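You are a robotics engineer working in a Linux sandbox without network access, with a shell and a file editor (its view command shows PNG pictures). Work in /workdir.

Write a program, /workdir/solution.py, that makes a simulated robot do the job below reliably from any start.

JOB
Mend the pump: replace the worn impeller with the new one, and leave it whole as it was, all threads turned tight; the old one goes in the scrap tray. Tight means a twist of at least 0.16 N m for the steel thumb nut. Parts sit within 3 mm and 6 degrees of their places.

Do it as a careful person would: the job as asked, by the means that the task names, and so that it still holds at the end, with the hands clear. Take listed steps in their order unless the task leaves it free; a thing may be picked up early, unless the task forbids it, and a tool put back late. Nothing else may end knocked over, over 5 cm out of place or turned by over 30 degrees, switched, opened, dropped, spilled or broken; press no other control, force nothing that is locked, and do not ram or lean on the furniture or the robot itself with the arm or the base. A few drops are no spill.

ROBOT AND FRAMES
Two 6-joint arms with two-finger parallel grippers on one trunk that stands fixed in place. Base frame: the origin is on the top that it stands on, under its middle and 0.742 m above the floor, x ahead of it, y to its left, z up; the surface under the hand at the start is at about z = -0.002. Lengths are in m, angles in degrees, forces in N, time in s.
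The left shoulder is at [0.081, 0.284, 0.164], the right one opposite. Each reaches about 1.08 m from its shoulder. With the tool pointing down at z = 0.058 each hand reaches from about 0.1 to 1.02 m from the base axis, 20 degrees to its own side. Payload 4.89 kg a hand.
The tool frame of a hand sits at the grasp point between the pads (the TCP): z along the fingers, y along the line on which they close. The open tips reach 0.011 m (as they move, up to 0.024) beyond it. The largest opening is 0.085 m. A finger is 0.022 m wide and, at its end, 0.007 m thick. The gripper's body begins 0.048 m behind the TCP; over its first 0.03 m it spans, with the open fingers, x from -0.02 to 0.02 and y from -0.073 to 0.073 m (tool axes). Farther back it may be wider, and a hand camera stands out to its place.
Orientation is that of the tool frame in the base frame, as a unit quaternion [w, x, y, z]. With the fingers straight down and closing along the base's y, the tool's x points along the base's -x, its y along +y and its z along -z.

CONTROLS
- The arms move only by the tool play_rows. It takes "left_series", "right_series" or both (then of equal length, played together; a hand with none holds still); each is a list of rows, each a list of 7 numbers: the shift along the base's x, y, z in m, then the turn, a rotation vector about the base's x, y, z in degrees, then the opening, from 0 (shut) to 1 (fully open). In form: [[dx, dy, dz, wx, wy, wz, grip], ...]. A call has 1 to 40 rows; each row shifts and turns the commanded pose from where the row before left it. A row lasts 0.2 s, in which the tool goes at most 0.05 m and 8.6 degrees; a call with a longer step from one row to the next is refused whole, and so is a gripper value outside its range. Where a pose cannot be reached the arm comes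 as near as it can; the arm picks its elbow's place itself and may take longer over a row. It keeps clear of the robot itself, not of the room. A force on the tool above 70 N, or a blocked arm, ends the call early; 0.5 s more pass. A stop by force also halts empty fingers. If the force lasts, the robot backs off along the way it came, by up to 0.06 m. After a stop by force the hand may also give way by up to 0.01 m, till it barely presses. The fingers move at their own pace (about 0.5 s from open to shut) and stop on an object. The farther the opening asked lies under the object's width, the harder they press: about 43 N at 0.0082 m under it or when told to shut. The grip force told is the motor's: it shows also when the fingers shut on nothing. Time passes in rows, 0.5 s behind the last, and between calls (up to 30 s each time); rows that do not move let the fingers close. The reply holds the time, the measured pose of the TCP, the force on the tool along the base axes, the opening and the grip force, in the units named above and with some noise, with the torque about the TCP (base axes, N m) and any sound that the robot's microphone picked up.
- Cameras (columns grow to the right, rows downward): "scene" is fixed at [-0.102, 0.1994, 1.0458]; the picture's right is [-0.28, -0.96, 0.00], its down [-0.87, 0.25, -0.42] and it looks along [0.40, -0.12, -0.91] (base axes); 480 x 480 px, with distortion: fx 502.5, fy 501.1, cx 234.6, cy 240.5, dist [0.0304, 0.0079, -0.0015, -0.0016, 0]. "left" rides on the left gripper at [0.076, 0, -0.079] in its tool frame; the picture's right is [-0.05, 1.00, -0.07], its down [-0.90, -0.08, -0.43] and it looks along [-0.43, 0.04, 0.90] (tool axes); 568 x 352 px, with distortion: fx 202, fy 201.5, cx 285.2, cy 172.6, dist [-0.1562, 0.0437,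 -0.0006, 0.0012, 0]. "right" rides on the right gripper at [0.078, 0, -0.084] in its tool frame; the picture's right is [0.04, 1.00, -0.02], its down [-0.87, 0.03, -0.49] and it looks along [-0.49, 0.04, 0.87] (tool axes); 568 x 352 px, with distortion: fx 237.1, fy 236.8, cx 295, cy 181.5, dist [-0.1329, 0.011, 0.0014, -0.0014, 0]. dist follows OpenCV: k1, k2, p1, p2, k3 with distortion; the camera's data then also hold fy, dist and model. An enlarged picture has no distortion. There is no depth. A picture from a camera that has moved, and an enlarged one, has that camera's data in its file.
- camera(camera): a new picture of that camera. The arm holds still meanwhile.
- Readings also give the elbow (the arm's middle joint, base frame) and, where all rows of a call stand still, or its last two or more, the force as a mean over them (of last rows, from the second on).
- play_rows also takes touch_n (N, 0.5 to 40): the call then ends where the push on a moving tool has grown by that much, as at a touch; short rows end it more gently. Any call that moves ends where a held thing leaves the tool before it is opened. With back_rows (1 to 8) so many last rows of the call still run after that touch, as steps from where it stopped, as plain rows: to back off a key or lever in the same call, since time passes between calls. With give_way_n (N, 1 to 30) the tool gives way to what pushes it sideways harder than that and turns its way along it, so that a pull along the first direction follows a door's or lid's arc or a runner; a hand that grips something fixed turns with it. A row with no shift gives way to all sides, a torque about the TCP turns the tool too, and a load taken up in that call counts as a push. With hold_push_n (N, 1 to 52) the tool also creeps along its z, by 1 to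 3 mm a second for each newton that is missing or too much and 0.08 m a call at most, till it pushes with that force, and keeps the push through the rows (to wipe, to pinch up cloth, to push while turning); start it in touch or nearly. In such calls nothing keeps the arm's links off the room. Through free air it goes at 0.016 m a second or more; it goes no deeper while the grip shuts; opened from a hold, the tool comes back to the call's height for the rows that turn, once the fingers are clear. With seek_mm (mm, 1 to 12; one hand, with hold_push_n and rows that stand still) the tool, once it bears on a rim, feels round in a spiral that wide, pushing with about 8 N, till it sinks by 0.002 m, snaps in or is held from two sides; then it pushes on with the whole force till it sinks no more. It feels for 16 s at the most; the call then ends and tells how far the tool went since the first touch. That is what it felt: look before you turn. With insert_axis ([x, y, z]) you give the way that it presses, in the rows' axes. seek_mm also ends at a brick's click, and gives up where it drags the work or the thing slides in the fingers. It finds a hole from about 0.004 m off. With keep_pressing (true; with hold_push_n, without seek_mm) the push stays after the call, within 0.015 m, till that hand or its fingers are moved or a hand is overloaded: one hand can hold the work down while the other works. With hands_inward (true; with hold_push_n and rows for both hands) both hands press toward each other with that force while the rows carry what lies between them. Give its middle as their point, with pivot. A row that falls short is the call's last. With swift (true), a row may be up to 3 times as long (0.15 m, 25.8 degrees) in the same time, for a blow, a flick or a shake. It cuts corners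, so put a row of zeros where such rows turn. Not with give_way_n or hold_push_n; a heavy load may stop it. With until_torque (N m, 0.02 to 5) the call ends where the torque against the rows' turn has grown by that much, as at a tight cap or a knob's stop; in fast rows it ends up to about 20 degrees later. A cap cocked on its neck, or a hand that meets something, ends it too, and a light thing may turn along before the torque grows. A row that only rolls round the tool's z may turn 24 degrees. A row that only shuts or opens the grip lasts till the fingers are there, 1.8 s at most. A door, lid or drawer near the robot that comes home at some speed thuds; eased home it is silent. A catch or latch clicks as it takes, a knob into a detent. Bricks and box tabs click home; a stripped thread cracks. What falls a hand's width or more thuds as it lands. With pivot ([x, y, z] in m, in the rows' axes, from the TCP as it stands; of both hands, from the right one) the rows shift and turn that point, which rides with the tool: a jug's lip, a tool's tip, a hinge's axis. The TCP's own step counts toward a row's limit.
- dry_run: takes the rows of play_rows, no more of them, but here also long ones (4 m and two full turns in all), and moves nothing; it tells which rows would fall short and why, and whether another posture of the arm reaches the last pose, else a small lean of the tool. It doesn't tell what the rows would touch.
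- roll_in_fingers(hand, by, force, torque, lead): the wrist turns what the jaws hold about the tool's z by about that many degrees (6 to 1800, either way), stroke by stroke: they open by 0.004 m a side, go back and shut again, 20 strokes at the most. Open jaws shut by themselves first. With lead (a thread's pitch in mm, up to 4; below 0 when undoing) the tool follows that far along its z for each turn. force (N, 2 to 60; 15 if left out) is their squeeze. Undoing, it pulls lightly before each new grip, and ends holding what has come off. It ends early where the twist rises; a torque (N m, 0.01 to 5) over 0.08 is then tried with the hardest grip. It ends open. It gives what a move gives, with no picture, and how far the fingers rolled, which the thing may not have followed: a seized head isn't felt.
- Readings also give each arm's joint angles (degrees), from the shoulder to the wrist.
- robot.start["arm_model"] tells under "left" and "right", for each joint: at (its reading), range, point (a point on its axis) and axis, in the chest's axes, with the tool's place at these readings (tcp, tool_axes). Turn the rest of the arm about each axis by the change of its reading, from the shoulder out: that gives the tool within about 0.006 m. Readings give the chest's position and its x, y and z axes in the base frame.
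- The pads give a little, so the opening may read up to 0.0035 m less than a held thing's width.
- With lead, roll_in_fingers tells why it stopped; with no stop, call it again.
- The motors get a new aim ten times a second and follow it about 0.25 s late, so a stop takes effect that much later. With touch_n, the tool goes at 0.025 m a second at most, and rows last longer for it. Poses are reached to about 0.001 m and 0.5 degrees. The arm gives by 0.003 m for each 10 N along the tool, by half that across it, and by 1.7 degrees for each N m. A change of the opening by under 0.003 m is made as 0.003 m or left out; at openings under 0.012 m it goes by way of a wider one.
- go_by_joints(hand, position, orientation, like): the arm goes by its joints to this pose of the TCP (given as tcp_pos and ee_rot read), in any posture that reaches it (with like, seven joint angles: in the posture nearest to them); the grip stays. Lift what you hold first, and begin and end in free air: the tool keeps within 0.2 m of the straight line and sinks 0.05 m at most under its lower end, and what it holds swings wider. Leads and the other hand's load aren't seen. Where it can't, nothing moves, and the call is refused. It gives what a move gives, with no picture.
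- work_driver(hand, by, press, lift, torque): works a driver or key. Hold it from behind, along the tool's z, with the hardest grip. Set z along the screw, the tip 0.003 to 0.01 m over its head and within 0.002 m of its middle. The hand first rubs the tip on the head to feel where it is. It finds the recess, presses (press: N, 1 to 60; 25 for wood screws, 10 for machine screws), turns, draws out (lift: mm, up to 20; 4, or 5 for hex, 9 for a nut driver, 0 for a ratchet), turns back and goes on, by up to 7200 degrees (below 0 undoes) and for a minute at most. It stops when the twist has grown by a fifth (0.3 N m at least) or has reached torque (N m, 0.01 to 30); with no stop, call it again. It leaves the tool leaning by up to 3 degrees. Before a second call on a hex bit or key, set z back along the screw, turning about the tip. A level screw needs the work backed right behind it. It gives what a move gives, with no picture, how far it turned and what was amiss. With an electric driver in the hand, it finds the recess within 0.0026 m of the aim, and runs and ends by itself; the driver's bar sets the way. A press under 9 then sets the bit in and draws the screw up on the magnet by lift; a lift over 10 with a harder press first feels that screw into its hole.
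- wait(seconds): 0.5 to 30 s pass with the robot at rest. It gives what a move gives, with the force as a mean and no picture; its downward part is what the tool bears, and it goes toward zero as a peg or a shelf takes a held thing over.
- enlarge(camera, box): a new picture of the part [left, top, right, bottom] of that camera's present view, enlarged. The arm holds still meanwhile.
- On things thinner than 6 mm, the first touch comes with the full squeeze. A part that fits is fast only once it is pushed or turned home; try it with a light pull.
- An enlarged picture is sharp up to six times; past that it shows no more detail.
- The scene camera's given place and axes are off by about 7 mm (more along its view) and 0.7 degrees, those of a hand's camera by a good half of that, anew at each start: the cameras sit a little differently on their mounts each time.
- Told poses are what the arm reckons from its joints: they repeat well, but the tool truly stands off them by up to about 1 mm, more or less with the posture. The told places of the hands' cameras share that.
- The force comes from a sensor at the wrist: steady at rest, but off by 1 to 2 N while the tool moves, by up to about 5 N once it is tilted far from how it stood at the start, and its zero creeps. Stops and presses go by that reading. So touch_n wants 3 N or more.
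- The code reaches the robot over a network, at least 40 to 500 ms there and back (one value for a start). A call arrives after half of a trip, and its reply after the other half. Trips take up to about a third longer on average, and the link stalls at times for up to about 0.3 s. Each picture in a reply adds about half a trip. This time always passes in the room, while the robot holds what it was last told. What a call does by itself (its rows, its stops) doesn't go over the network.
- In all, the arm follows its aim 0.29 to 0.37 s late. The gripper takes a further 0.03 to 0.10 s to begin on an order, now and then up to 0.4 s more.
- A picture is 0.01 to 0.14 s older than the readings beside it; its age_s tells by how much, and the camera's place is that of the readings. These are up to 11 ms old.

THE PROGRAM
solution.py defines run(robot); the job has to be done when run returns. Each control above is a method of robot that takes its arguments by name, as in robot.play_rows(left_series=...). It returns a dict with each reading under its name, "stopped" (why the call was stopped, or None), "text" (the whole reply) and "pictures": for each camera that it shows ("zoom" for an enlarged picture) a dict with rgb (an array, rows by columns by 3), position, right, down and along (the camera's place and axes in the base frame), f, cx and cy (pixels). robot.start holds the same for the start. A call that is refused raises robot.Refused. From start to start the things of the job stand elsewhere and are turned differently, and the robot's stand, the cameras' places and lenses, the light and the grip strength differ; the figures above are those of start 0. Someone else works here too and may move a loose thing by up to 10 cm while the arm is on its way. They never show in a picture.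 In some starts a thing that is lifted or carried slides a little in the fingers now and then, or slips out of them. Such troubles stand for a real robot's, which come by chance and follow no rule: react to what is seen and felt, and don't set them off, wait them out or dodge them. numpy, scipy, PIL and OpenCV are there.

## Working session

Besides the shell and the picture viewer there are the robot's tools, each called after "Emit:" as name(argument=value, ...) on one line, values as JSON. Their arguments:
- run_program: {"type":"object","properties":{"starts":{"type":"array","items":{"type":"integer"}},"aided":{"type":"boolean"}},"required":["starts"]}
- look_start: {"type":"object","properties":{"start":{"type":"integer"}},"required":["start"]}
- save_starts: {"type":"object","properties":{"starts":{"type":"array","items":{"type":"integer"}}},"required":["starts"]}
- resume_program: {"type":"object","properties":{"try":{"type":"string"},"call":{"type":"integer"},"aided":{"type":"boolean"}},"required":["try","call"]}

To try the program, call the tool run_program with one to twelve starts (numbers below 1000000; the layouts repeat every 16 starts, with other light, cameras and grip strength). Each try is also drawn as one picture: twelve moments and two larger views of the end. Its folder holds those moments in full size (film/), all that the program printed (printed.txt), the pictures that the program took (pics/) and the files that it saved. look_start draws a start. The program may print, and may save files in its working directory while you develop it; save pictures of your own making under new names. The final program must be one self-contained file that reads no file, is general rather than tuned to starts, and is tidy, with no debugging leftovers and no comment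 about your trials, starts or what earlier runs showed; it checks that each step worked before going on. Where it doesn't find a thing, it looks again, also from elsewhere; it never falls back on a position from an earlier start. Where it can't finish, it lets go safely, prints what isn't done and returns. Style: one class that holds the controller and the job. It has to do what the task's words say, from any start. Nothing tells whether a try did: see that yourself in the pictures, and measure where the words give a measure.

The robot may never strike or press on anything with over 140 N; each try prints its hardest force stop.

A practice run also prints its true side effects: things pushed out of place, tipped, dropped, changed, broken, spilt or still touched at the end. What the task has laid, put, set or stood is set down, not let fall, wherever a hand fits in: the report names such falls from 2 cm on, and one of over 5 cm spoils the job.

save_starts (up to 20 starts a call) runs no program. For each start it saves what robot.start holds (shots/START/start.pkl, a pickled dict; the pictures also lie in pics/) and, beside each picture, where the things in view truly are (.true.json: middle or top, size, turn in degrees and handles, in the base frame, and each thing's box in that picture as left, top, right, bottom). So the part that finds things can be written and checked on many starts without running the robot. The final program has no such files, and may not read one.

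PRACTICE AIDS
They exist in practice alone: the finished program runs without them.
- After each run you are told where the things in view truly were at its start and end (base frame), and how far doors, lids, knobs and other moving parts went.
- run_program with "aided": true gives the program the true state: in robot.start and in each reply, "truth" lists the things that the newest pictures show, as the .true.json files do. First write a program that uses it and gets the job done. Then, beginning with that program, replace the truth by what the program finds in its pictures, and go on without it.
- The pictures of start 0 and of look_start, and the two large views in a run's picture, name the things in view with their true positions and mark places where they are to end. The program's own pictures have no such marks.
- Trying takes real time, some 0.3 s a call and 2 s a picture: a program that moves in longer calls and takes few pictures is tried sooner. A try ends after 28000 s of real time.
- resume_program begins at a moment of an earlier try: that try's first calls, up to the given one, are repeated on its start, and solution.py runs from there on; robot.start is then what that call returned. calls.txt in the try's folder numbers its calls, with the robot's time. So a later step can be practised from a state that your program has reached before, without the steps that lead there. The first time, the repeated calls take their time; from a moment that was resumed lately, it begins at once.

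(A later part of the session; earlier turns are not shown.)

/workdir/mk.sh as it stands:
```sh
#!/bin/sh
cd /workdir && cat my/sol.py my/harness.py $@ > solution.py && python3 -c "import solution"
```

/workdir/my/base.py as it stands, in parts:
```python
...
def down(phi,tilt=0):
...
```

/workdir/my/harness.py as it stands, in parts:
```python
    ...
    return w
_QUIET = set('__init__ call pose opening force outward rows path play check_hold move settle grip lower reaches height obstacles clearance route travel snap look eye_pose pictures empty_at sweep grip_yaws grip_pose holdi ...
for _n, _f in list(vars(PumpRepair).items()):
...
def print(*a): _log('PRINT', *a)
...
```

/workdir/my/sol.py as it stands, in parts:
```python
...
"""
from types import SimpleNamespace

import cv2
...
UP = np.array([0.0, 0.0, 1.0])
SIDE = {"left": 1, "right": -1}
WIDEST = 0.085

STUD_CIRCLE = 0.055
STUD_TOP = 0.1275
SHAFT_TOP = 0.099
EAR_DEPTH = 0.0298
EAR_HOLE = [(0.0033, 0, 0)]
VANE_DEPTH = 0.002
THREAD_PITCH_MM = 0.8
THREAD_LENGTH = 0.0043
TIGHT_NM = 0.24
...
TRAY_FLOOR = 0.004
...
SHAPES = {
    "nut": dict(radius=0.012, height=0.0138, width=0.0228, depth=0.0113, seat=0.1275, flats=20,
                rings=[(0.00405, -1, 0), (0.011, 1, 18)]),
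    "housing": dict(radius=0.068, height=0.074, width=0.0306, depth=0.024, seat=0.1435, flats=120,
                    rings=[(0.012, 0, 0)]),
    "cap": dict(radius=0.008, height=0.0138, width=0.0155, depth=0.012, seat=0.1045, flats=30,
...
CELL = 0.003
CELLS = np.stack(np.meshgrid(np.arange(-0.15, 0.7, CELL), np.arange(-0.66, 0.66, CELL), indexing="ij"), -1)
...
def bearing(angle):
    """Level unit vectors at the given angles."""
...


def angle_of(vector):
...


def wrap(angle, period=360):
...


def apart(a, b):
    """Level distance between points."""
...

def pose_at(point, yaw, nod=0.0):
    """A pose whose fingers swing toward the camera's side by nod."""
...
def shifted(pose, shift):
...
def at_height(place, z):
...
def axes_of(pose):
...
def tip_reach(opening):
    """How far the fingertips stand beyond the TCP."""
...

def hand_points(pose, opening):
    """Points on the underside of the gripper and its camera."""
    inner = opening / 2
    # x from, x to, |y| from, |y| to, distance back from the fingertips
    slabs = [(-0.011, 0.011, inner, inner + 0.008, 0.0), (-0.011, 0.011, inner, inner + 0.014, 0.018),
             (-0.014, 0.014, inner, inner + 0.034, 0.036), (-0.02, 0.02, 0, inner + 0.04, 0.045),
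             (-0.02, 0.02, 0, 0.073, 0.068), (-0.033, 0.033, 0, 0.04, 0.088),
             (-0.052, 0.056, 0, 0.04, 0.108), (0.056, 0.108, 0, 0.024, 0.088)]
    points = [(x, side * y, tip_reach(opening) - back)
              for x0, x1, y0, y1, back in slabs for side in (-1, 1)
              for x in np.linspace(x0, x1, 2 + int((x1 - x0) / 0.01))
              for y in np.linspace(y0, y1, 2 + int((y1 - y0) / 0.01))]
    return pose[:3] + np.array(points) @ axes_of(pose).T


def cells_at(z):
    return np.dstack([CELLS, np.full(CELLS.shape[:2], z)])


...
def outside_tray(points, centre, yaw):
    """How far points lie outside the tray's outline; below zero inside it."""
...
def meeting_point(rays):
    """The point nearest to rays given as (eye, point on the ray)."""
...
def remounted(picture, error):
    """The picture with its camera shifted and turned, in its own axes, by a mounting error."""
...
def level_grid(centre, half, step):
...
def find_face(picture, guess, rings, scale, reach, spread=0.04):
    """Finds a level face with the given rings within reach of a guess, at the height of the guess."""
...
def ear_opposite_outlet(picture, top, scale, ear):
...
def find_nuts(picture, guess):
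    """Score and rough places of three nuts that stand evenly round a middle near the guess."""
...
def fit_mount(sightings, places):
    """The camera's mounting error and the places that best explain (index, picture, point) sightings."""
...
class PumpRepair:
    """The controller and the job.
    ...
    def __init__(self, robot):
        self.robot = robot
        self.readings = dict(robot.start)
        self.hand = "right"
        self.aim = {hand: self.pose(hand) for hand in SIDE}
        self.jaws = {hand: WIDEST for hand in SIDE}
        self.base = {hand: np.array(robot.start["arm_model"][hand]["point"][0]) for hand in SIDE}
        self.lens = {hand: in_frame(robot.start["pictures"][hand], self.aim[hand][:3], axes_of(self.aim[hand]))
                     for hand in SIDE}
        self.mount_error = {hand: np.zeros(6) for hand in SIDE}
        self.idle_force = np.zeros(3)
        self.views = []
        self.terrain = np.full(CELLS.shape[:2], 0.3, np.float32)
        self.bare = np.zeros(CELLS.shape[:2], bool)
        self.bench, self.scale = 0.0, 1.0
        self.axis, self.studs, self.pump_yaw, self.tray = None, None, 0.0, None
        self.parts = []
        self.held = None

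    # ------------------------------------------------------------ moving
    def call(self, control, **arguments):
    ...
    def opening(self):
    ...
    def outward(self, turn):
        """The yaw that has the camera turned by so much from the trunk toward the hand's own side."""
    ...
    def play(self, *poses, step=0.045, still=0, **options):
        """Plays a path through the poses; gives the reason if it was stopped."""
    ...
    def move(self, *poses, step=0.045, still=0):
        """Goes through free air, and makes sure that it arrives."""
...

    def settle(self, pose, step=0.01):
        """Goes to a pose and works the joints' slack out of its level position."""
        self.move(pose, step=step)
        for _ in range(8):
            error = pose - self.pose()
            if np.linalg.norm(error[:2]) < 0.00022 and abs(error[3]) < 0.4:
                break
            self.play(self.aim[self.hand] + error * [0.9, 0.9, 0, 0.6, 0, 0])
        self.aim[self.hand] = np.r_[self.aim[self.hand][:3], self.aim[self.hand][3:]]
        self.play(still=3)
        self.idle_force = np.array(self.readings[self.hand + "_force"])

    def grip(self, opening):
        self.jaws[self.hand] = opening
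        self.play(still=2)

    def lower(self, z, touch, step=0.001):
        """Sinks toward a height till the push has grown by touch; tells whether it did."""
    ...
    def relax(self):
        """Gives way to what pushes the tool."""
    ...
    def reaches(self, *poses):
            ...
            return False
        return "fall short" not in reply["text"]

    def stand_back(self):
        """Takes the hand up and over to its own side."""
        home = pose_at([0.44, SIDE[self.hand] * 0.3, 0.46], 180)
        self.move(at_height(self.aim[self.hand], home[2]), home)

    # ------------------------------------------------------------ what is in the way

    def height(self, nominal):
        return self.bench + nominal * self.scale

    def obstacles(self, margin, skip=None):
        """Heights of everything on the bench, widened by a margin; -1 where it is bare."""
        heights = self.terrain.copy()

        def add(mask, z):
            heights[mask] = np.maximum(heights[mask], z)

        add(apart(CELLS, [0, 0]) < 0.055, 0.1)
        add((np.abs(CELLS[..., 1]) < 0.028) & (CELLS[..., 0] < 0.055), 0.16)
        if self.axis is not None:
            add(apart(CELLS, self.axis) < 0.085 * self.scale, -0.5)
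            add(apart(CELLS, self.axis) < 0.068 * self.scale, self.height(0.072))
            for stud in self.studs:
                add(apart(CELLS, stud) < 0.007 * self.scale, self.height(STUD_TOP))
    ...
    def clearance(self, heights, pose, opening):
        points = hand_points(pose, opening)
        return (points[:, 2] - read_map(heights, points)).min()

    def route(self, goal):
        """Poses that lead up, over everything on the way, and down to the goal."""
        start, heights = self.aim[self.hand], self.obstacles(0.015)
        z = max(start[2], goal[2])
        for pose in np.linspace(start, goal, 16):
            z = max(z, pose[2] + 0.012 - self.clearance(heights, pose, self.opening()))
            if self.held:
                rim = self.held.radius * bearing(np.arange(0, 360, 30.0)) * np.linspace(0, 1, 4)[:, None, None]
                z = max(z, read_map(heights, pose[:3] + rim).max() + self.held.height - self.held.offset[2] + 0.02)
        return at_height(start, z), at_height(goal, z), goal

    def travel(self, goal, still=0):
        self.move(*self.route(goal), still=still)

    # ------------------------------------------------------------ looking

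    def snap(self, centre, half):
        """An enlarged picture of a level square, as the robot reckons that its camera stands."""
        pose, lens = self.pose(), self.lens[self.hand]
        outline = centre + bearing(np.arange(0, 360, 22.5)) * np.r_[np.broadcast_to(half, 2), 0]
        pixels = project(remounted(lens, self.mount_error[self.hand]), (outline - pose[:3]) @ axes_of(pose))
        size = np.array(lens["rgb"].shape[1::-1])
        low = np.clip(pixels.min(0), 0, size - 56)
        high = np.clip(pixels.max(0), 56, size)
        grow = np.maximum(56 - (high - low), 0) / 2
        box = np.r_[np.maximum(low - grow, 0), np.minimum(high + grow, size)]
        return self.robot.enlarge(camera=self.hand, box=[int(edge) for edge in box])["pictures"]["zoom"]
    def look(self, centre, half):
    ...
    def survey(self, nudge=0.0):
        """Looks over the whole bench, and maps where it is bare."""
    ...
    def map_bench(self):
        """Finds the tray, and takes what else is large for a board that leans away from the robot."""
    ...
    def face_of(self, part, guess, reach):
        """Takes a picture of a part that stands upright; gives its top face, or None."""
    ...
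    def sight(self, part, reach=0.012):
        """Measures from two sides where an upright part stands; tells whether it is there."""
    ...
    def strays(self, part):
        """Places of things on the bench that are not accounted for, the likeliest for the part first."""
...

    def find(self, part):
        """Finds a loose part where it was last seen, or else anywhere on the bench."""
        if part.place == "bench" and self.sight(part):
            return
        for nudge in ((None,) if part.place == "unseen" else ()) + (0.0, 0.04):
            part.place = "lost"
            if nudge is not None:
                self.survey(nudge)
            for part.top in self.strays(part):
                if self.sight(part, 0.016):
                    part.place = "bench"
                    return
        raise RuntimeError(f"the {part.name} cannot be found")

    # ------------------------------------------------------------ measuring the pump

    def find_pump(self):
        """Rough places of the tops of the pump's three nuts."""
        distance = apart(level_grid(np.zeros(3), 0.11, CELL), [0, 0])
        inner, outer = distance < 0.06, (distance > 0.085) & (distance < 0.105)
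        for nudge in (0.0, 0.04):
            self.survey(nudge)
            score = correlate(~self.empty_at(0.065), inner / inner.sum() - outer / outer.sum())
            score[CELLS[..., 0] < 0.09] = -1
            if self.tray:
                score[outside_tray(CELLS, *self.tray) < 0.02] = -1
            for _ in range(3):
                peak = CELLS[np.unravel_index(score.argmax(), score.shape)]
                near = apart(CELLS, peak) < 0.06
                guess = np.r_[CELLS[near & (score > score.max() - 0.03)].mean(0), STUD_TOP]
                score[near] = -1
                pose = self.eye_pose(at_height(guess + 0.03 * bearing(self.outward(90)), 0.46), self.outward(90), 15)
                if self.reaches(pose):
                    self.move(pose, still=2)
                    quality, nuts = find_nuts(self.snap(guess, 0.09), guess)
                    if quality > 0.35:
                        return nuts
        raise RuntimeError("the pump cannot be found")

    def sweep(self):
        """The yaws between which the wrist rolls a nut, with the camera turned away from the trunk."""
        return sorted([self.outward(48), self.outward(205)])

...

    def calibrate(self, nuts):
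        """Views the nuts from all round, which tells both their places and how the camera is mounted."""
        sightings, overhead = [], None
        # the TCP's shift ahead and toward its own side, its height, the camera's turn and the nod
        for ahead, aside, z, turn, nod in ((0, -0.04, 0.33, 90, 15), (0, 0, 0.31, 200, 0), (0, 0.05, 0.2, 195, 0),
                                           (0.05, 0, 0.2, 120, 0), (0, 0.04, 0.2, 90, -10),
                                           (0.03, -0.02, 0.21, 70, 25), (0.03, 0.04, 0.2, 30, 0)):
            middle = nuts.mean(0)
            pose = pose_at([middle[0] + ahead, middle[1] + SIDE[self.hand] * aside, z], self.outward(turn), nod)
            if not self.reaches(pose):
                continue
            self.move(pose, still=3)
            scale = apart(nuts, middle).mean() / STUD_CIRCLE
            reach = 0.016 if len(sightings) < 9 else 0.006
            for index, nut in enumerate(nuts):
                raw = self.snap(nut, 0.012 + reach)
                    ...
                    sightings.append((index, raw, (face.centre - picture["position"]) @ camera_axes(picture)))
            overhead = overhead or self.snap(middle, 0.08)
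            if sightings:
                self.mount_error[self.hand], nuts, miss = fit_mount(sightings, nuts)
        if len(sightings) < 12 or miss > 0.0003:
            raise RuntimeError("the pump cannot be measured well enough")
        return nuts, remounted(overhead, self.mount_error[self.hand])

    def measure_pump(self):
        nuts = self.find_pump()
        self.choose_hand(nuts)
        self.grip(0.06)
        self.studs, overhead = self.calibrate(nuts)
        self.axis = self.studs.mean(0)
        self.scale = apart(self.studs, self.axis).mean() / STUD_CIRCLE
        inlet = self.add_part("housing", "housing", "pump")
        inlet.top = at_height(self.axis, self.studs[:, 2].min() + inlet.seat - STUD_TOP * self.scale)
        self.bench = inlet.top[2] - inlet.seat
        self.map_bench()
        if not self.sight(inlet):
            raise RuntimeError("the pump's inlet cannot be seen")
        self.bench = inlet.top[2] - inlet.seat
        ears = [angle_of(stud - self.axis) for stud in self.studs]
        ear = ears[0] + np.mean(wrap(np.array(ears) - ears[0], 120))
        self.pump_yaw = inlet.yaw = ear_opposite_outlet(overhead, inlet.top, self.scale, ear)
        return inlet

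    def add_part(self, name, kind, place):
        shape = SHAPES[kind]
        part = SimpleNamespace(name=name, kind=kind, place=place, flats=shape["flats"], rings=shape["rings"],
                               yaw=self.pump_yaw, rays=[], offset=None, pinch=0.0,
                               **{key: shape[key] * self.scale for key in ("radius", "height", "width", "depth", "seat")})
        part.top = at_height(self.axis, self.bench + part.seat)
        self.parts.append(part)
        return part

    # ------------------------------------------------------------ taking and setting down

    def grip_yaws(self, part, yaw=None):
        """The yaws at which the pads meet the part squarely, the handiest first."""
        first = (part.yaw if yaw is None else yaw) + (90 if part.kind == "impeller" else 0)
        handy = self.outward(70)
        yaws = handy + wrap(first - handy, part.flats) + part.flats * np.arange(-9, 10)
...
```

```bash
cd /workdir && cp my/sol.py my/sol_v1.py && python3 - <<'E'
import re
s=open('my/sol.py').read()

s=s.replace('from types import SimpleNamespace\n','from functools import lru_cache\nfrom itertools import islice\nfrom types import SimpleNamespace\n')
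s=s.replace('SIDE = {"left": 1, "right": -1}\n','SIDE = {"left": 1, "right": -1}\nOTHER = {"left": "right", "right": "left"}\n')
a=s.index('def hand_points'); b=s.index('def cells_at')
s=s[:a]+'''@lru_cache(maxsize=None)
def hand_points(opening):
    """Points on the underside of the gripper and its camera, in the tool's frame."""
    inner = opening / 2
    # x from, x to, |y| from, |y| to, distance back from the fingertips
    slabs = [(-0.011, 0.011, inner, inner + 0.008, 0.0), (-0.011, 0.011, inner, inner + 0.014, 0.018),
             (-0.014, 0.014, inner, inner + 0.034, 0.036), (-0.02, 0.02, 0, inner + 0.04, 0.045),
             (-0.02, 0.02, 0, 0.073, 0.068), (-0.033, 0.033, 0, 0.04, 0.088),
             (-0.052, 0.056, 0, 0.04, 0.108), (0.056, 0.108, 0, 0.024, 0.088)]
    return np.array([(x, side * y, tip_reach(opening) - back)
                     for x0, x1, y0, y1, back in slabs for side in (-1, 1)
                     for x in np.linspace(x0, x1, 2 + int((x1 - x0) / 0.01))
                     for y in np.linspace(y0, y1, 2 + int((y1 - y0) / 0.01))])


'''+s[b:]
s=s.replace('''        points = hand_points(pose, opening)
''','''        points = pose[:3] + hand_points(round(opening, 3)) @ axes_of(pose).T
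''')
s=s.replace('''        self.parts = []
        self.held = None
''','''        self.measured = {}
        self.parts = []
        self.held = None
''')

a=s.index('    def settle('); b=s.index('    def grip(self')
s=s[:a]+'''    def settle(self, pose, within=0.0007, step=0.01):
        """Goes to a pose and works the joints' slack out of its level position."""
        self.move(pose, step=step)
        for _ in range(12):
            error = pose - self.pose()
            if np.linalg.norm(error[:2]) < within and abs(error[3]) < 0.4:
                break
            self.play(self.aim[self.hand] + error * [0.6, 0.6, 0, 0.6, 0, 0])
        self.play(still=3)
        self.idle_force = np.array(self.readings[self.hand + "_force"])

'''+s[b:]

a=s.index('    def stand_back('); b=s.index('    # ------------------------------------------------------------ what is in the way')
s=s[:a]+'''    def stand_back(self):
        """Takes the hand up and over to its own side."""
        rest = pose_at([0.44, SIDE[self.hand] * 0.3, 0.46], 180)
        self.move(at_height(self.aim[self.hand], rest[2]), rest)

    def change_hand(self):
        """Goes on with the other hand, and with the pump's place as that hand has measured it."""
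        self.stand_back()
        self.hand = OTHER[self.hand]
        if self.studs is not None:
            studs = self.measured[self.hand]
            self.bench += (studs - self.studs)[:, 2].mean()
            self.studs, self.axis = studs, studs.mean(0)

    def hand_over(self, reason):
        """Breaks the step off, so that the other hand can try it."""
        if self.held:
            self.put_aside(shared=True)
        if OTHER[self.hand] in self.measured:
            self.change_hand()
        raise LookupError(reason)

'''+s[b:]

a=s.index('    def travel('); b=s.index('    # ------------------------------------------------------------ looking')
s=s[:a]+'''    def travel(self, goal, still=0):
        self.move(*self.route(goal), still=still)

    def workable(self, poses, part, opening, margins):
        """The poses at which the hand fits and which it reaches, those with the widest margin first."""
        tried = set()
        for margin in margins:
            heights = self.obstacles(margin, part)
            for index, pose in enumerate(poses):
                if index not in tried and len(tried) < 80 and self.clearance(heights, pose, opening) > 0.003:
                    tried.add(index)
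                    if self.reaches(*self.route(pose)):
                        yield pose

'''+s[b:]

a=s.index('    def find(self'); b=s.index('    # ------------------------------------------------------------ measuring the pump')
s=s[:a]+'''    def find(self, part):
        """Finds a loose part where it was last seen, or else anywhere on the bench."""
        if part.place == "bench" and self.sight(part):
            return
        if part.place == "lost" and apart(part.top, self.home(part)) < 0.008:
            for rise in (0.003, 0.013):
                part.top = self.home(part) + UP * rise
                if self.sight(part):
                    part.place = "pump"
                    return
        for nudge in ((None,) if part.place == "unseen" else ()) + (0.0, 0.04):
            part.place = "lost"
            if nudge is not None:
                self.survey(nudge)
            for part.top in self.strays(part):
                if self.sight(part, 0.016):
                    part.place = "bench"
                    return
        self.hand_over(f"the {part.name} cannot be found")

'''+s[b:]

a=s.index('    def sweep('); b=s.index('    def calibrate(')
s=s[:a]+s[b:]
s=s.replace('''        sightings, overhead = [], None
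''','''        sightings, miss = [], np.inf
        self.jaws[self.hand] = 0.06
''')
a=s.index('            overhead = overhead or self.snap(middle, 0.08)')
s=s[:a]+'''            if sightings:
                self.mount_error[self.hand], nuts, miss = fit_mount(sightings, nuts)
        if len(sightings) >= 12 and miss < 0.0003:
            self.measured[self.hand] = nuts

    def measure_pump(self):
        """Measures the pump with both hands, as each reckons places a little differently; gives its housing."""
        nuts, overhead = self.find_pump()
        finder = self.hand
        for _ in SIDE:
            self.change_hand()
            self.calibrate(nuts)
        if not self.measured:
            raise LookupError("the pump cannot be measured well enough")
        if self.hand not in self.measured:
            self.change_hand()
        self.studs = self.measured[self.hand]
        self.axis = self.studs.mean(0)
        self.scale = apart(self.studs, self.axis).mean() / STUD_CIRCLE
        self.bench = self.studs[:, 2].min() - STUD_TOP * self.scale
        self.map_bench()
        housing = self.add_part("housing", "housing", "pump")
        if self.sight(housing):
            self.bench = housing.top[2] - housing.seat
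        ears = np.array([angle_of(stud - self.axis) for stud in self.studs])
        self.pump_yaw = housing.yaw = ear_opposite_outlet(remounted(overhead, self.mount_error[finder]), housing.top,
                                                          self.scale, ears[0] + wrap(ears - ears[0], 120).mean())
        return housing

    def add_part(self, name, kind, place, stud=None):
        shape = SHAPES[kind]
        sizes = {key: shape[key] * self.scale for key in ("radius", "height", "width", "depth", "seat")}
        part = SimpleNamespace(name=name, kind=kind, place=place, stud=stud, flats=shape["flats"],
                               rings=shape["rings"], yaw=self.pump_yaw, **sizes)
        part.top = self.home(part)
        self.parts.append(part)
        return part

    def home(self, part):
        """Where the middle of a part's top is when it is fitted."""
        return at_height(self.axis if part.stud is None else self.studs[part.stud], self.bench + part.seat)

    # ------------------------------------------------------------ taking and setting down

    def yaws(self, first, period):
        """The yaws of a series that the wrist can take, the handiest first."""
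        handy = self.outward(70)
        yaws = handy + wrap(first - handy, period) + period * np.arange(-9, 10)
        return sorted(yaws[np.abs(yaws - self.outward(85)) <= 140], key=lambda yaw: abs(yaw - handy))

    def grip_yaws(self, part):
        """The yaws at which the pads meet a part squarely."""
        return self.yaws(part.yaw + 90, part.flats)

    def grip_pose(self, part, top, yaw, nod=0.0):
        pose = pose_at(top + UP * (0.011 * abs(np.sin(np.radians(nod))) - part.depth), yaw, nod)
        return shifted(pose, -tip_reach(part.width) * axes_of(pose)[:, 2])

    def descend(self, pose, part, short):
        """Comes down to just short of a pose, feeling for anything in the way."""
        above = at_height(pose, max(pose[2] + part.depth + 0.008, self.bench + 0.1))
        self.travel(above)
        if self.lower(pose[2] + short, 5, step=0.004):
            self.move(above)
            self.survey()
            raise LookupError(f"something is in the way of the {part.name}")

    def reach_round(self, part, pose):
        """Brings the open fingers down on both sides of a part."""
        self.jaws[self.hand] = part.width + 2 * FINGER_GAP
        self.descend(pose, part, 0.001)
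        self.settle(pose)

    def close_on(self, part):
        self.grip(0)
        if abs(self.opening() - part.width) > 0.003:
            self.grip(part.width + 2 * FINGER_GAP)
            raise LookupError(f"the fingers did not close on the {part.name}")
        self.now_holding(part)

    def now_holding(self, part):
        """Notes how a part that has just been gripped sits in the fingers."""
        pose, face = self.pose(), self.face_of(part, part.top, 0.005)
        self.held, part.place, part.pinch = part, "hand", self.opening()
        part.top, part.size = (face.centre, face.size) if face else (part.top, 1.0)
        part.offset = axes_of(pose).T @ (part.top - pose[:3])
        part.twist = part.yaw - pose[3]
        part.nod = 5 * round(pose[4:] @ bearing(pose[3] - 90)[:2] / 5)

    def holding_pose(self, top, yaw):
        """The pose that brings the held part, upright, with its top to a place."""
        pose = pose_at(top, yaw, self.held.nod)
        return shifted(pose, -axes_of(pose) @ self.held.offset)

    def held_top(self):
        pose = self.pose()
        return pose[:3] + axes_of(pose) @ self.held.offset

    def still_square(self, part):
        """Whether the held part sits in the fingers as it did when it was gripped."""
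        self.play(still=1)
        face = self.face_of(part, self.held_top(), 0.006)
        return bool(face) and apart(face.centre, self.held_top()) < 0.0005 and abs(face.size - part.size) < 0.012

    def let_go(self, place):
        part = self.held
        part.top, part.yaw, part.place = self.held_top(), self.pose()[3] + part.twist, place
        self.held = None
        self.grip(part.width + 2 * FINGER_GAP)
        self.move(shifted(self.pose(), UP * (part.depth + 0.015)), step=0.012)

    def pick_up(self, part):
        """Takes a part that has just been found on the bench."""
        poses = (pose for nod in (0, 15, -15, 30, -30) for pose in self.workable(
            [self.grip_pose(part, part.top, yaw, nod) for yaw in self.grip_yaws(part)],
            part, part.width + 2 * FINGER_GAP, (0.012, 0.006, 0.003)))
        pose = next(poses, None)
        if pose is None:
            self.hand_over(f"the {part.name} is out of reach")
        self.reach_round(part, pose)
        face = self.face_of(part, part.top, 0.004)
        if not face or apart(face.centre, part.top) > 0.002:
            raise LookupError(f"the {part.name} has been moved")
        part.top = meeting_point(part.rays + [face.ray])
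        self.close_on(part)
        self.move(shifted(self.aim[self.hand], UP * 0.02), step=0.008)

    def parking(self, part, shared=False):
        """A pose at which this hand can stand a part on the bare bench, or None."""
        room = ndimage.distance_transform_edt(self.bare & (self.obstacles(0, part) == -1)) * CELL - part.radius
        handy = (room > 0.012) & (CELLS[..., 0] > 0.1) & (np.abs(CELLS[..., 1]) < 0.42)
        for hand in SIDE if shared else [self.hand]:
            handy &= apart(CELLS, self.base[hand]) > 0.25
            handy &= (SIDE[hand] * CELLS[..., 1] > -0.1) | (CELLS[..., 0] > 0.22)
        cost = np.where(handy, apart(CELLS, self.axis) + 8 * np.maximum(0.033 - room, 0), np.inf)[::5, ::5].ravel()
        spots = cells_at(self.bench + part.height)[::5, ::5].reshape(-1, 3)
        spots = spots[np.argsort(cost)[:min(np.isfinite(cost).sum(), 150)]]
        poses = [self.holding_pose(spot, yaw) if self.held else self.grip_pose(part, spot, yaw)
                 for spot in spots for yaw in self.yaws(self.outward(60), 30)[:6]]
        return next(self.workable(poses, part, part.width + 2 * FINGER_GAP, (0.018, 0.009)), None)

    def set_down(self, pose, place):
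        """Lowers the held part till it stands, and lets go of it."""
        part = self.held
        self.descend(pose, part, 0.012)
        if not self.lower(pose[2] - 0.008, 4):
            raise RuntimeError(f"there is nothing under the {part.name} to stand it on")
        self.let_go(place)
        part.top = at_height(part.top, self.bench + part.height + (TRAY_FLOOR if place == "tray" else 0))

    def put_aside(self, shared=False):
        pose = self.parking(self.held, shared)
        if pose is None and shared:
            pose = self.parking(self.held)
        if pose is None:
            raise RuntimeError(f"there is no room to set the {self.held.name} down")
        self.set_down(pose, "bench")

    def tray_pose(self, part):
        """A pose at which this hand can stand a part in the tray."""
        if not self.tray:
            self.survey(0.04)
        if not self.tray:
            self.hand_over("the scrap tray cannot be found")
        spots = level_grid(at_height(self.tray[0], self.bench + TRAY_FLOOR + part.height), 0.04, 0.008).reshape(-1, 3)
        spots = spots[outside_tray(spots, *self.tray) < -part.radius - 0.008]
        spots = [self.tray[0], *spots[np.argsort(-apart(spots, self.base[self.hand]))][:30:3]]
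        tops = [at_height(spot, self.bench + TRAY_FLOOR + part.height) for spot in spots]
        poses = [self.holding_pose(top, yaw) if self.held else self.grip_pose(part, top, yaw)
                 for top in tops for yaw in self.yaws(self.tray[1], 45)]
        pose = next(self.workable(poses, part, part.width + 2 * FINGER_GAP, (0.006, 0.003)), None)
        if pose is None:
            self.hand_over("the scrap tray is out of reach")
        return pose

    # ------------------------------------------------------------ taking the pump apart

    def sweep(self):
        """The yaws between which the wrist rolls a nut, with the camera turned away from the trunk."""
        return sorted([self.outward(48), self.outward(205)])

    def check_turning_room(self, nut):
        low, high = (self.grip_pose(nut, self.home(nut), yaw) for yaw in self.sweep())
        if not self.reaches(*self.route(low), high):
            self.hand_over(f"the {nut.name}'s stud is out of reach")

    def roll(self, way, force, torque):
        reply = self.call("roll_in_fingers", hand=self.hand, by=way * 1800, force=force, torque=torque,
                          lead=way * THREAD_PITCH_MM)
        self.aim[self.hand], self.jaws[self.hand] = self.pose(), self.opening()
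        return reply["stopped"] or ""

    def unscrew(self, nut):
        self.check_turning_room(nut)
        pose = self.grip_pose(nut, at_height(self.home(nut), nut.top[2]), self.sweep()[0])
        self.reach_round(nut, pose)
        for _ in range(7):
            if "come off" in self.roll(-1, 30, 0.8):
                self.jaws[self.hand] = 0
                nut.top = at_height(pose[:3], nut.top[2]) + self.pose()[:3] - pose[:3]
                self.now_holding(nut)
                self.play(shifted(self.aim[self.hand], UP * 0.02), step=0.003)
                return
            self.settle(at_height(pose, min(self.pose()[2], pose[2] + THREAD_LENGTH)))
        raise LookupError(f"the {nut.name} does not come off")

    def pull_off(self, part):
        """Grips a part of the pump and draws it straight up off its shaft or studs."""
        if not self.sight(part):
            raise LookupError(f"the {part.name} cannot be seen on the pump")
        poses = [self.grip_pose(part, at_height(self.axis, part.top[2]), yaw) for yaw in self.grip_yaws(part)]
        pose = next(self.workable(poses, part, part.width + 2 * FINGER_GAP, (0.006, 0.003, 0)), None)
        if pose is None:
            self.hand_over(f"the {part.name} is out of reach")
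        self.reach_round(part, pose)
        self.close_on(part)
        if self.play(shifted(self.aim[self.hand], UP * 0.04), step=0.002):
            self.relax()
            self.let_go("pump")
            raise LookupError(f"the {part.name} does not come off")
        self.still_square(part)

    def remove(self, part):
        """Takes a part off the pump and stands it on the bench."""
        if part.place == "lost":
            self.find(part)
        if part.place == "pump":
            if self.parking(part) is None:
                self.hand_over(f"there is no room to set the {part.name} down")
            (self.unscrew if part.kind == "nut" else self.pull_off)(part)
        if part.place == "hand":
            self.put_aside()

    def scrap(self, part):
        """Takes the worn impeller off the pump and stands it in the tray."""
        if part.place in ("lost", "bench"):
            self.find(part)
        if part.place == "pump":
            self.tray_pose(part)
            self.pull_off(part)
        elif part.place == "bench" and not self.in_tray(part):
            self.pick_up(part)
        if part.place == "hand":
            self.set_down(self.tray_pose(part), "tray")
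        self.survey()
        part.place = "tray" if self.sight(part) and self.in_tray(part) else "bench"
        if part.place != "tray":
            raise LookupError(f"the {part.name} is not in the tray")

    def in_tray(self, part):
        return bool(self.tray) and outside_tray(part.top, *self.tray) < 0.006 - part.radius

    # ------------------------------------------------------------ building it up

    def fetch(self, part):
        """Takes a part upright in the hand; tells whether it is held, and not on the pump already."""
        if part.place in ("lost", "bench"):
            self.find(part)
        if part.place == "bench":
            self.pick_up(part)
        if part.place == "hand" and part.nod:
            self.put_aside(shared=True)
            raise LookupError(f"the {part.name} cannot be gripped upright")
        return part.place == "hand"

    def slip_over(self, part, tip, yaws, push):
        """Guides the held part over its shaft or studs, which it meets with its top at tip, and pushes it down."""
        home = self.home(part)
        seated = next(self.workable([self.holding_pose(home, yaw) for yaw in yaws], part,
                                    part.width + 2 * FINGER_GAP, (0.006, 0.003, 0)), None)
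        if seated is None:
            self.hand_over(f"the {part.name} cannot be brought to its place")
        entry = shifted(seated, UP * (tip - home[2]))
        self.travel(shifted(entry, UP * 0.012))
        self.settle(shifted(entry, UP * 0.002), 0.0003, step=0.002)
        if not self.still_square(part):
            self.put_aside()
            raise LookupError(f"the {part.name} has slid in the fingers")
        self.lower(seated[2] - 0.004, 5, step=0.0008)
        if self.pose()[2] > entry[2] - 0.003:
            self.play(still=10, hold_push_n=push, seek_mm=3)
            self.relax()
        if self.pose()[2] > entry[2] - 0.003:
            self.put_aside()
            raise LookupError(f"the {part.name} does not go on")
        self.lower(seated[2] - 0.012, push)
        self.relax()

    def press_home(self, part, opening, push):
        """Presses on a part's top with the fingertips."""
        pose = pose_at(at_height(self.axis, part.top[2] + tip_reach(opening) + 0.003), self.yaws(self.pump_yaw, 60)[0])
        self.jaws[self.hand] = opening
        self.travel(shifted(pose, UP * 0.015), still=3)
        self.settle(pose, step=0.004)
        self.lower(pose[2] - 0.015, 5)
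        self.play(still=15, hold_push_n=push)
        self.relax()
        self.move(shifted(self.pose(), UP * 0.02), step=0.01)

    def check_seat(self, part):
        """Makes sure that a part sits as low as it should."""
        home = self.home(part)
        part.top = home + UP * 0.002
        if not self.sight(part):
            part.place = "lost"
            raise LookupError(f"the {part.name} is not on the pump")
        if part.top[2] > home[2] + 0.0015:
            raise LookupError(f"the {part.name} does not go home")

    def fit_impeller(self, part):
        if self.fetch(part):
            self.slip_over(part, self.height(SHAFT_TOP) + part.height, self.yaws(self.pump_yaw, 60), 22)
            self.let_go("pump")
        self.press_home(part, 0.009, 48)
        self.check_seat(part)

    def fit_cap(self, part):
        if self.fetch(part):
            self.slip_over(part, self.height(SHAFT_TOP) + part.height, self.yaws(self.pump_yaw, 60), 12)
            self.let_go("pump")
        self.press_home(part, 0.002, 52)
        self.check_seat(part)

    def fit_housing(self, part):
        if self.fetch(part):
            self.gauge_ear(part)
            self.slip_over(part, self.height(STUD_TOP + EAR_DEPTH + EAR_THICKNESS),
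                           self.yaws(self.pump_yaw - part.twist, 360), 15)
            self.let_go("pump")
        self.check_seat(part)

    def gauge_ear(self, part):
        """Measures by the hole nearest the camera how the held housing is turned in the fingers."""
        self.play(still=1)
        top, yaw = self.held_top(), self.pose()[3]
        ear = yaw + wrap(part.twist, 120)
        guess = top + self.scale * (STUD_CIRCLE * bearing(ear) - UP * EAR_DEPTH)
        hole = find_face(self.look(guess, 0.012), guess, EAR_HOLE, self.scale, 0.005, 0.15)
        if hole.score > 0.4:
            part.twist += wrap(angle_of(hole.centre - top) - ear)

    def fit_nut(self, nut):
        if nut.place != "bench" or self.hand != nut.hand:
            self.check_turning_room(nut)
        if self.fetch(nut):
            self.check_turning_room(nut)
            self.slip_over(nut, self.height(STUD_TOP) + nut.height, self.sweep()[1:], 6)
            nut.top, nut.place, self.held = self.held_top(), "pump", None
        else:
            self.reach_round(nut, self.grip_pose(nut, at_height(self.home(nut), nut.top[2]), self.sweep()[1]))
        self.tighten(nut)
        self.check_seat(nut)

    def tighten(self, nut):
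        pose = self.grip_pose(nut, self.home(nut), self.sweep()[1])
        for _ in range(6):
            if "torque asked" in self.roll(1, 20, TIGHT_NM):
                self.move(shifted(self.pose(), UP * 0.03), step=0.012)
                return
            self.settle(at_height(pose, max(self.pose()[2], pose[2])))
        raise LookupError(f"the {nut.name} does not tighten")

    # ------------------------------------------------------------ the job

    def attempt(self, step, *arguments):
        for tries_left in reversed(range(3)):
            try:
                return step(*arguments)
            except LookupError as trouble:
                print("retry", trouble)
                if not tries_left:
                    raise RuntimeError(trouble) from trouble

    def mend(self):
        self.hand = "left"
        self.change_hand()
        housing = self.attempt(self.measure_pump)
        nuts = [self.add_part("thumb nut", "nut", "pump", stud) for stud in range(3)]
        cap = self.add_part("shaft cap", "cap", "pump")
        worn = self.add_part("worn impeller", "impeller", "pump")
        new = self.add_part("new impeller", "impeller", "unseen")
        self.attempt(self.find, new)
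        for part in (*nuts, housing, cap):
            self.attempt(self.remove, part)
            part.hand = self.hand
        self.attempt(self.scrap, worn)
        self.attempt(self.fit_impeller, new)
        self.attempt(self.fit_cap, cap)
        self.attempt(self.fit_housing, housing)
        for nut in nuts:
            self.attempt(self.fit_nut, nut)
        self.stand_back()


def run(robot):
    PumpRepair(robot).mend()
'''
s=s.replace('''                    quality, nuts = find_nuts(self.snap(guess, 0.09), guess)
                    if quality > 0.35:
                        return nuts
        raise RuntimeError''','''                    picture = self.snap(guess, 0.09)
                    quality, nuts = find_nuts(picture, guess)
                    if quality > 0.35:
                        return nuts, picture
        raise RuntimeError''')
s=s.replace('"""Rough places of the tops of the pump\'s three nuts."""','"""Rough places of the tops of the pump\'s three nuts, and a picture of it from above."""')
s=s.replace('EAR_DEPTH = 0.0298\n','EAR_DEPTH = 0.0298\nEAR_THICKNESS = 0.005\n').replace('WIDEST = 0.085\n','WIDEST = 0.085\nFINGER_GAP = 0.005\n')
s=s.replace('self.held.height - self.held.offset[2] + 0.02','self.held.height + self.held.offset[2] + 0.02')
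open('my/sol.py','w').write(s)
h=open('my/harness.py').read()
h=h.replace("face_of'.split()","face_of home yaws descend in_tray check_turning_room reach_round relax close_on let_go attempt'.split()")
open('my/harness.py','w').write(h)
E
./mk.sh
```

```text
(no output)
```

Emit:
run_program(starts=[0,1,2,4], aided=true)

```text
start 0: the program ran to its end; ended at 654 s after 214 calls; force stops 0; side effects: none; picture: runs/015_start0/film.png
truly, at the start (base frame, m): new impeller middle [0.278, 0.082, 0.005], turned -20.0 degrees; pump housing middle [0.188, 0.055, 0.1], turned -93.0 degrees; steel thumb nut middle [0.24, 0.053, 0.115], turned 50.0 degrees; steel thumb nut middle [0.163, 0.102, 0.114], turned -93.0 degrees; steel thumb nut middle [0.159, 0.011, 0.115], turned -76.0 degrees; worn impeller middle [0.187, 0.055, 0.077], turned -93.0 degrees; scrap top [0.105, -0.167, 0.002], turned -174.0 degrees; leaflet middle [0.48, 0.113, 0.122], turned -86.0 degrees
truly, at the end (base frame, m): new impeller middle [0.278, 0.082, 0.005], turned -20.0 degrees; pump housing middle [0.329, -0.15, 0.033], turned -59.0 degrees; shaft cap middle [0.187, 0.055, 0.092], turned -93.0 degrees; steel thumb nut middle [0.257, 0.192, 0.005], turned -80.0 degrees; steel thumb nut middle [0.316, 0.0, 0.005], turned -11.0 degrees; steel thumb nut middle [0.242, -0.076, 0.005], turned -24.0 degrees; worn impeller middle [0.187, 0.055, 0.077], turned -93.0 degrees; scrap top [0.105, -0.167, 0.002], turned -174.0 degrees; leaflet middle [0.48, 0.113, 0.122], turned -86.0 degrees
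RuntimeError: the shaft cap is out of reach
 196  620.0  PRINT retry the shaft cap is out of reach
 205  637.0  PRINT retry the shaft cap is out of reach
 214  654.4  PRINT retry the shaft cap is out of reach

start 1: the program ran to its end; ended at 683 s after 220 calls; force stops 0; side effects: none; picture: runs/015_start1/film.png
truly, at the start (base frame, m): new impeller middle [0.348, 0.12, 0.004], turned 42.0 degrees; pump housing middle [0.189, 0.136, 0.1], turned -93.0 degrees; shaft cap middle [0.188, 0.136, 0.092], turned -93.0 degrees; steel thumb nut middle [0.242, 0.132, 0.114], turned -93.0 degrees; steel thumb nut middle [0.164, 0.184, 0.114], turned -93.0 degrees; steel thumb nut middle [0.159, 0.091, 0.114], turned -93.0 degrees; worn impeller middle [0.188, 0.136, 0.077], turned -93.0 degrees; scrap top [0.055, -0.148, 0.001], turned -54.0 degrees; leaflet middle [0.525, 0.164, 0.139], turned -96.0 degrees
truly, at the end (base frame, m): new impeller middle [0.348, 0.12, 0.004], turned 42.0 degrees; pump housing middle [0.301, -0.015, 0.033], turned -60.0 degrees; shaft cap middle [0.188, 0.136, 0.092], turned -93.0 degrees; steel thumb nut middle [0.167, -0.014, 0.003], turned 87.0 degrees; steel thumb nut middle [0.301, 0.212, 0.003], turned 88.0 degrees; steel thumb nut middle [0.256, 0.256, 0.003], turned 124.0 degrees; worn impeller middle [0.188, 0.136, 0.077], turned -93.0 degrees; scrap top [0.055, -0.148, 0.001], turned -54.0 degrees; leaflet middle [0.525, 0.164, 0.139], turned -96.0 degrees
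RuntimeError: the shaft cap is out of reach
 108  115.0  PRINT retry the thumb nut's stud is out of reach
 198  650.1  PRINT retry the shaft cap is out of reach
 211  666.7  PRINT retry the shaft cap is out of reach
 220  683.3  PRINT retry the shaft cap is out of reach

start 2: the program ran to its end; ended at 666 s after 211 calls; force stops 0; side effects: none; picture: runs/015_start2/film.png
truly, at the start (base frame, m): new impeller middle [0.306, -0.07, 0.007], turned 92.0 degrees; pump housing middle [0.202, 0.042, 0.1], turned -94.0 degrees; shaft cap middle [0.202, 0.042, 0.092], turned -94.0 degrees; steel thumb nut middle [0.253, 0.038, 0.115], turned 126.0 degrees; steel thumb nut middle [0.179, 0.089, 0.114], turned -94.0 degrees; steel thumb nut middle [0.172, -0.001, 0.114], turned 114.0 degrees; worn impeller middle [0.202, 0.042, 0.078], turned -94.0 degrees; scrap top [0.138, -0.171, 0.004], turned -97.0 degrees; leaflet middle [0.498, -0.001, 0.141], turned -92.0 degrees
truly, at the end (base frame, m): new impeller middle [0.306, -0.07, 0.007], turned 92.0 degrees; pump housing middle [0.225, 0.226, 0.035], turned -59.0 degrees; shaft cap middle [0.202, 0.042, 0.092], turned -94.0 degrees; steel thumb nut middle [0.317, -0.001, 0.006], turned 8.0 degrees; steel thumb nut middle [0.24, -0.076, 0.006], turned -68.0 degrees; steel thumb nut middle [0.297, 0.15, 0.006], turned -131.0 degrees; worn impeller middle [0.202, 0.042, 0.078], turned -94.0 degrees; scrap top [0.138, -0.171, 0.004], turned -97.0 degrees
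RuntimeError: the shaft cap is out of reach
 195  634.5  PRINT retry the shaft cap is out of reach
 203  650.2  PRINT retry the shaft cap is out of reach
 211  666.4  PRINT retry the shaft cap is out of reach

start 4: the program ran to its end; ended at 830 s after 224 calls; force stops 0; side effects: none; picture: runs/015_start4/film.png
truly, at the start (base frame, m): new impeller middle [0.219, -0.209, 0.004], turned -141.0 degrees; pump housing middle [0.174, -0.08, 0.112], turned -94.0 degrees; steel thumb nut middle [0.233, -0.084, 0.13], turned -92.0 degrees; steel thumb nut middle [0.147, -0.025, 0.129], turned -179.0 degrees; steel thumb nut middle [0.14, -0.129, 0.128], turned -94.0 degrees; scrap top [0.012, -0.21, 0.0], turned -94.0 degrees; leaflet middle [0.433, -0.144, 0.121], turned -92.0 degrees
truly, at the end (base frame, m): new impeller middle [0.219, -0.209, 0.004], turned -141.0 degrees; pump housing middle [0.227, 0.195, 0.036], turned -60.0 degrees; shaft cap middle [0.173, -0.079, 0.102], turned -94.0 degrees; steel thumb nut middle [0.16, 0.09, 0.003], turned -35.0 degrees; steel thumb nut middle [0.227, 0.072, 0.003], turned 28.0 degrees; steel thumb nut middle [0.281, 0.044, 0.003], turned -68.0 degrees; worn impeller middle [0.173, -0.079, 0.086], turned -94.0 degrees; scrap top [0.012, -0.21, 0.0], turned -94.0 degrees; leaflet middle [0.433, -0.144, 0.121], turned -92.0 degrees
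RuntimeError: the shaft cap is out of reach
 207  798.8  PRINT retry the shaft cap is out of reach
 216  815.3  PRINT retry the shaft cap is out of reach
 224  829.8  PRINT retry the shaft cap is out of reach
```

```bash
cd /workdir && python3 - <<'E'
s=open('my/sol.py').read()
s=s.replace("self.clearance(heights, pose, opening) > 0.003:\n                    tried","self.clearance(heights, pose, opening) > 0.001:\n                    tried")
open('my/sol.py','w').write(s)
E
./mk.sh; sed -n '/> remove <housing/,/> remove <shaft/p' runs/015_start0/log.txt | cut -c1-200; grep -n "sight.*shaft cap" runs/015_start*/log.txt | grep "<"| cut -c1-200 | head -30
```

```text
 165  571.8  > remove <housing pump [0.1868 0.055  0.1346] y-2.6>
 165  571.8   > parking <housing pump [0.1868 0.055  0.1346] y-2.6>
 166  571.8   < parking [  0.33    -0.15     0.0683 240.       0.       0.    ] <housing pump [0.1868 0.055  0.1346] y-2.6>
 166  571.8   > pull_off <housing pump [0.1868 0.055  0.1346] y-2.6>
 166  571.8    > sight <housing pump [0.1868 0.055  0.1346] y-2.6>
 168  575.3       . play 11  [  0.1866   0.0561   0.2202 329.8715] F [-0.1, 0.6, 0.4] Tz 0.01 o 0.032 g 0.0 
 169  575.3       TRUE steel thumb nut (0.257, 0.192, 0.005) -80.0 0 rel [  70.4  135.9 -215.2]
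 169  575.3     < find_face <face s0.98 f0.93 z1.0067 [0.187  0.0553 0.1346]>
 171  579.6       . play 15  [  0.1876   0.0552   0.2197 239.845 ] F [-0.6, 0.8, 0.2] Tz 0.01 o 0.032 g 0.1 
 172  579.6     < find_face <face s0.97 f0.96 z1.0074 [0.1867 0.0553 0.1346]>
 172  579.6     < find_ears (0.5649, -3.2500)
 172  579.6     < find_ears (0.4556, -3.0000)
 172  579.6    < sight True <housing pump [0.1868 0.0554 0.1342] y-3.2>
 174  582.8      . play 8  [  0.1866   0.0545   0.1647 206.8221] F [-0.2, 0.7, 0.7] Tz 0.01 o 0.0393 g 0.1 
 175  585.1      . play 8 {'touch_n': 5} [  0.1865   0.055    0.1351 206.8221] F [0.0, 0.6, 0.5] Tz 0.01 o 0.0393 g 0.0 
 176  586.1      . play 1  [  0.1866   0.0551   0.1339 206.8221] F [-0.2, 0.6, 0.6] Tz 0.03 o 0.0393 g 0.1 
 177  587.5      . play 3  [  0.1866   0.0551   0.1339 206.8221] F [-0.1, 0.8, 0.7] Tz 0.02 o 0.0393 g 0.1 
 178  588.9      . play 2  [  0.1866   0.0551   0.134  206.8221] F [0.0, 0.8, 0.4] Tz 0.01 o 0.0299 g 42.4 
 179  588.9    < find_face <face s0.88 f0.82 z1.0159 [0.1871 0.0554 0.1342]>
 180  594.1      . play 21  [  0.1864   0.0548   0.174  206.8221] F [-0.4, 0.3, -0.1] Tz 0.0 o 0.0299 g 43.0 
 180  594.1    > still_square <housing hand [0.1871 0.0554 0.1342] y-3.2>
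 181  595.0       . play 1  [  0.1864   0.0549   0.1739 206.8221] F [-0.5, 0.4, -0.4] Tz 0.0 o 0.0299 g 43.2 
 182  595.0       TRUE pump housing (0.187, 0.055, 0.14) -93.0 0 rel [  0.6   0.1 -33.9]
 182  595.0     < find_face <face s0.90 f0.83 z1.0153 [0.1869 0.0553 0.1741]>
 182  595.0    < still_square True <housing hand [0.1871 0.0554 0.1342] y-3.2>
 182  595.0   < pull_off  <housing hand [0.1871 0.0554 0.1342] y-3.2>
 182  595.0   > put_aside 
 182  595.0    > parking <housing hand [0.1871 0.0554 0.1342] y-3.2>, False
 183  595.0    < parking [  0.3298  -0.1505   0.0678 240.       0.       0.    ] <housing hand [0.1871 0.0554 0.1342] y-3.2>
 183  595.0    > set_down [  0.3298  -0.1505   0.0678 240.       0.       0.    ], bench
 184  598.4       . play 10  [  0.3287  -0.1508   0.0984 240.0015] F [-0.1, 0.5, 0.2] Tz 0.02 o 0.0299 g 42.5 
 185  600.2       . play 5 {'touch_n': 5} [  0.3288  -0.151    0.0788 240.0015] F [-0.5, 0.3, 0.0] Tz 0.03 o 0.0299 g 42.7 
 186  603.7       . play 20 {'touch_n': 4} [  0.3289  -0.1509   0.0676 240.0015] F [-0.1, 0.5, 1.0] Tz 0.01 o 0.0299 g 42.7 ['stopped in row 14: touch']
 187  605.0       . play 2  [  0.3289  -0.1509   0.0675 240.0015] F [-0.1, 0.1, 0.8] Tz 0.01 o 0.0396 g 0.1 
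 188  606.6       . play 4  [  0.3288  -0.1508   0.1057 240.0015] F [-0.2, 0.3, 0.0] Tz 0.0 o 0.0396 g 0.1 
 188  606.6  < remove  <housing bench [ 0.3291 -0.1504  0.068 ] y29.9>
 188  606.6  > remove <shaft cap pump [0.1868 0.0552 0.0972] y-2.6>
runs/015_start0/log.txt:258: 189  606.6    > sight <shaft cap pump [0.1868 0.0552 0.0972] y-2.6>
runs/015_start0/log.txt:264: 195  615.5    < sight True <shaft cap pump [0.1868 0.0551 0.0963] y-2.6>
runs/015_start0/log.txt:277: 197  620.0    > sight <shaft cap pump [0.1868 0.0551 0.0963] y-2.6>
runs/015_start0/log.txt:283: 204  632.9    < sight True <shaft cap pump [0.187  0.0554 0.0966] y-2.6>
runs/015_start0/log.txt:296: 206  637.0    > sight <shaft cap pump [0.187  0.0554 0.0966] y-2.6>
runs/015_start0/log.txt:302: 213  649.9    < sight True <shaft cap pump [0.1868 0.0554 0.0963] y-2.6>
runs/015_start1/log.txt:271: 191  637.5    > sight <shaft cap pump [0.1879 0.1358 0.0985] y-3.4>
runs/015_start1/log.txt:277: 197  646.0    < sight True <shaft cap pump [0.1874 0.1355 0.096 ] y-3.4>
runs/015_start1/log.txt:295: 204  650.1    > sight <shaft cap pump [0.1874 0.1355 0.096 ] y-3.4>
runs/015_start1/log.txt:300: 210  661.9    < sight True <shaft cap pump [0.1879 0.136  0.097 ] y-3.4>
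runs/015_start1/log.txt:313: 212  666.7    > sight <shaft cap pump [0.1879 0.136  0.097 ] y-3.4>
runs/015_start1/log.txt:319: 219  679.2    < sight True <shaft cap pump [0.1874 0.1355 0.0958] y-3.4>
runs/015_start2/log.txt:257: 188  620.9    > sight <shaft cap pump [0.202  0.0422 0.0976] y-4.4>
runs/015_start2/log.txt:263: 194  629.8    < sight True <shaft cap pump [0.202  0.0422 0.0971] y-4.4>
runs/015_start2/log.txt:276: 196  634.5    > sight <shaft cap pump [0.202  0.0422 0.0971] y-4.4>
runs/015_start2/log.txt:281: 202  646.0    < sight True <shaft cap pump [0.2015 0.0418 0.0967] y-4.4>
runs/015_start2/log.txt:294: 204  650.2    > sight <shaft cap pump [0.2015 0.0418 0.0967] y-4.4>
runs/015_start2/log.txt:299: 210  661.8    < sight True <shaft cap pump [0.2021 0.042  0.0971] y-4.4>
runs/015_start4/log.txt:269: 200  786.7    > sight <shaft cap pump [ 0.1729 -0.0794  0.1095] y-3.8>
runs/015_start4/log.txt:275: 206  795.1    < sight True <shaft cap pump [ 0.173  -0.0791  0.1082] y-3.8>
runs/015_start4/log.txt:288: 208  798.8    > sight <shaft cap pump [ 0.173  -0.0791  0.1082] y-3.8>
runs/015_start4/log.txt:294: 215  810.9    < sight True <shaft cap pump [ 0.1736 -0.0797  0.1078] y-3.8>
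runs/015_start4/log.txt:307: 217  815.3    > sight <shaft cap pump [ 0.1736 -0.0797  0.1078] y-3.8>
runs/015_start4/log.txt:312: 223  826.1    < sight True <shaft cap pump [ 0.1731 -0.0793  0.1086] y-3.8>
```

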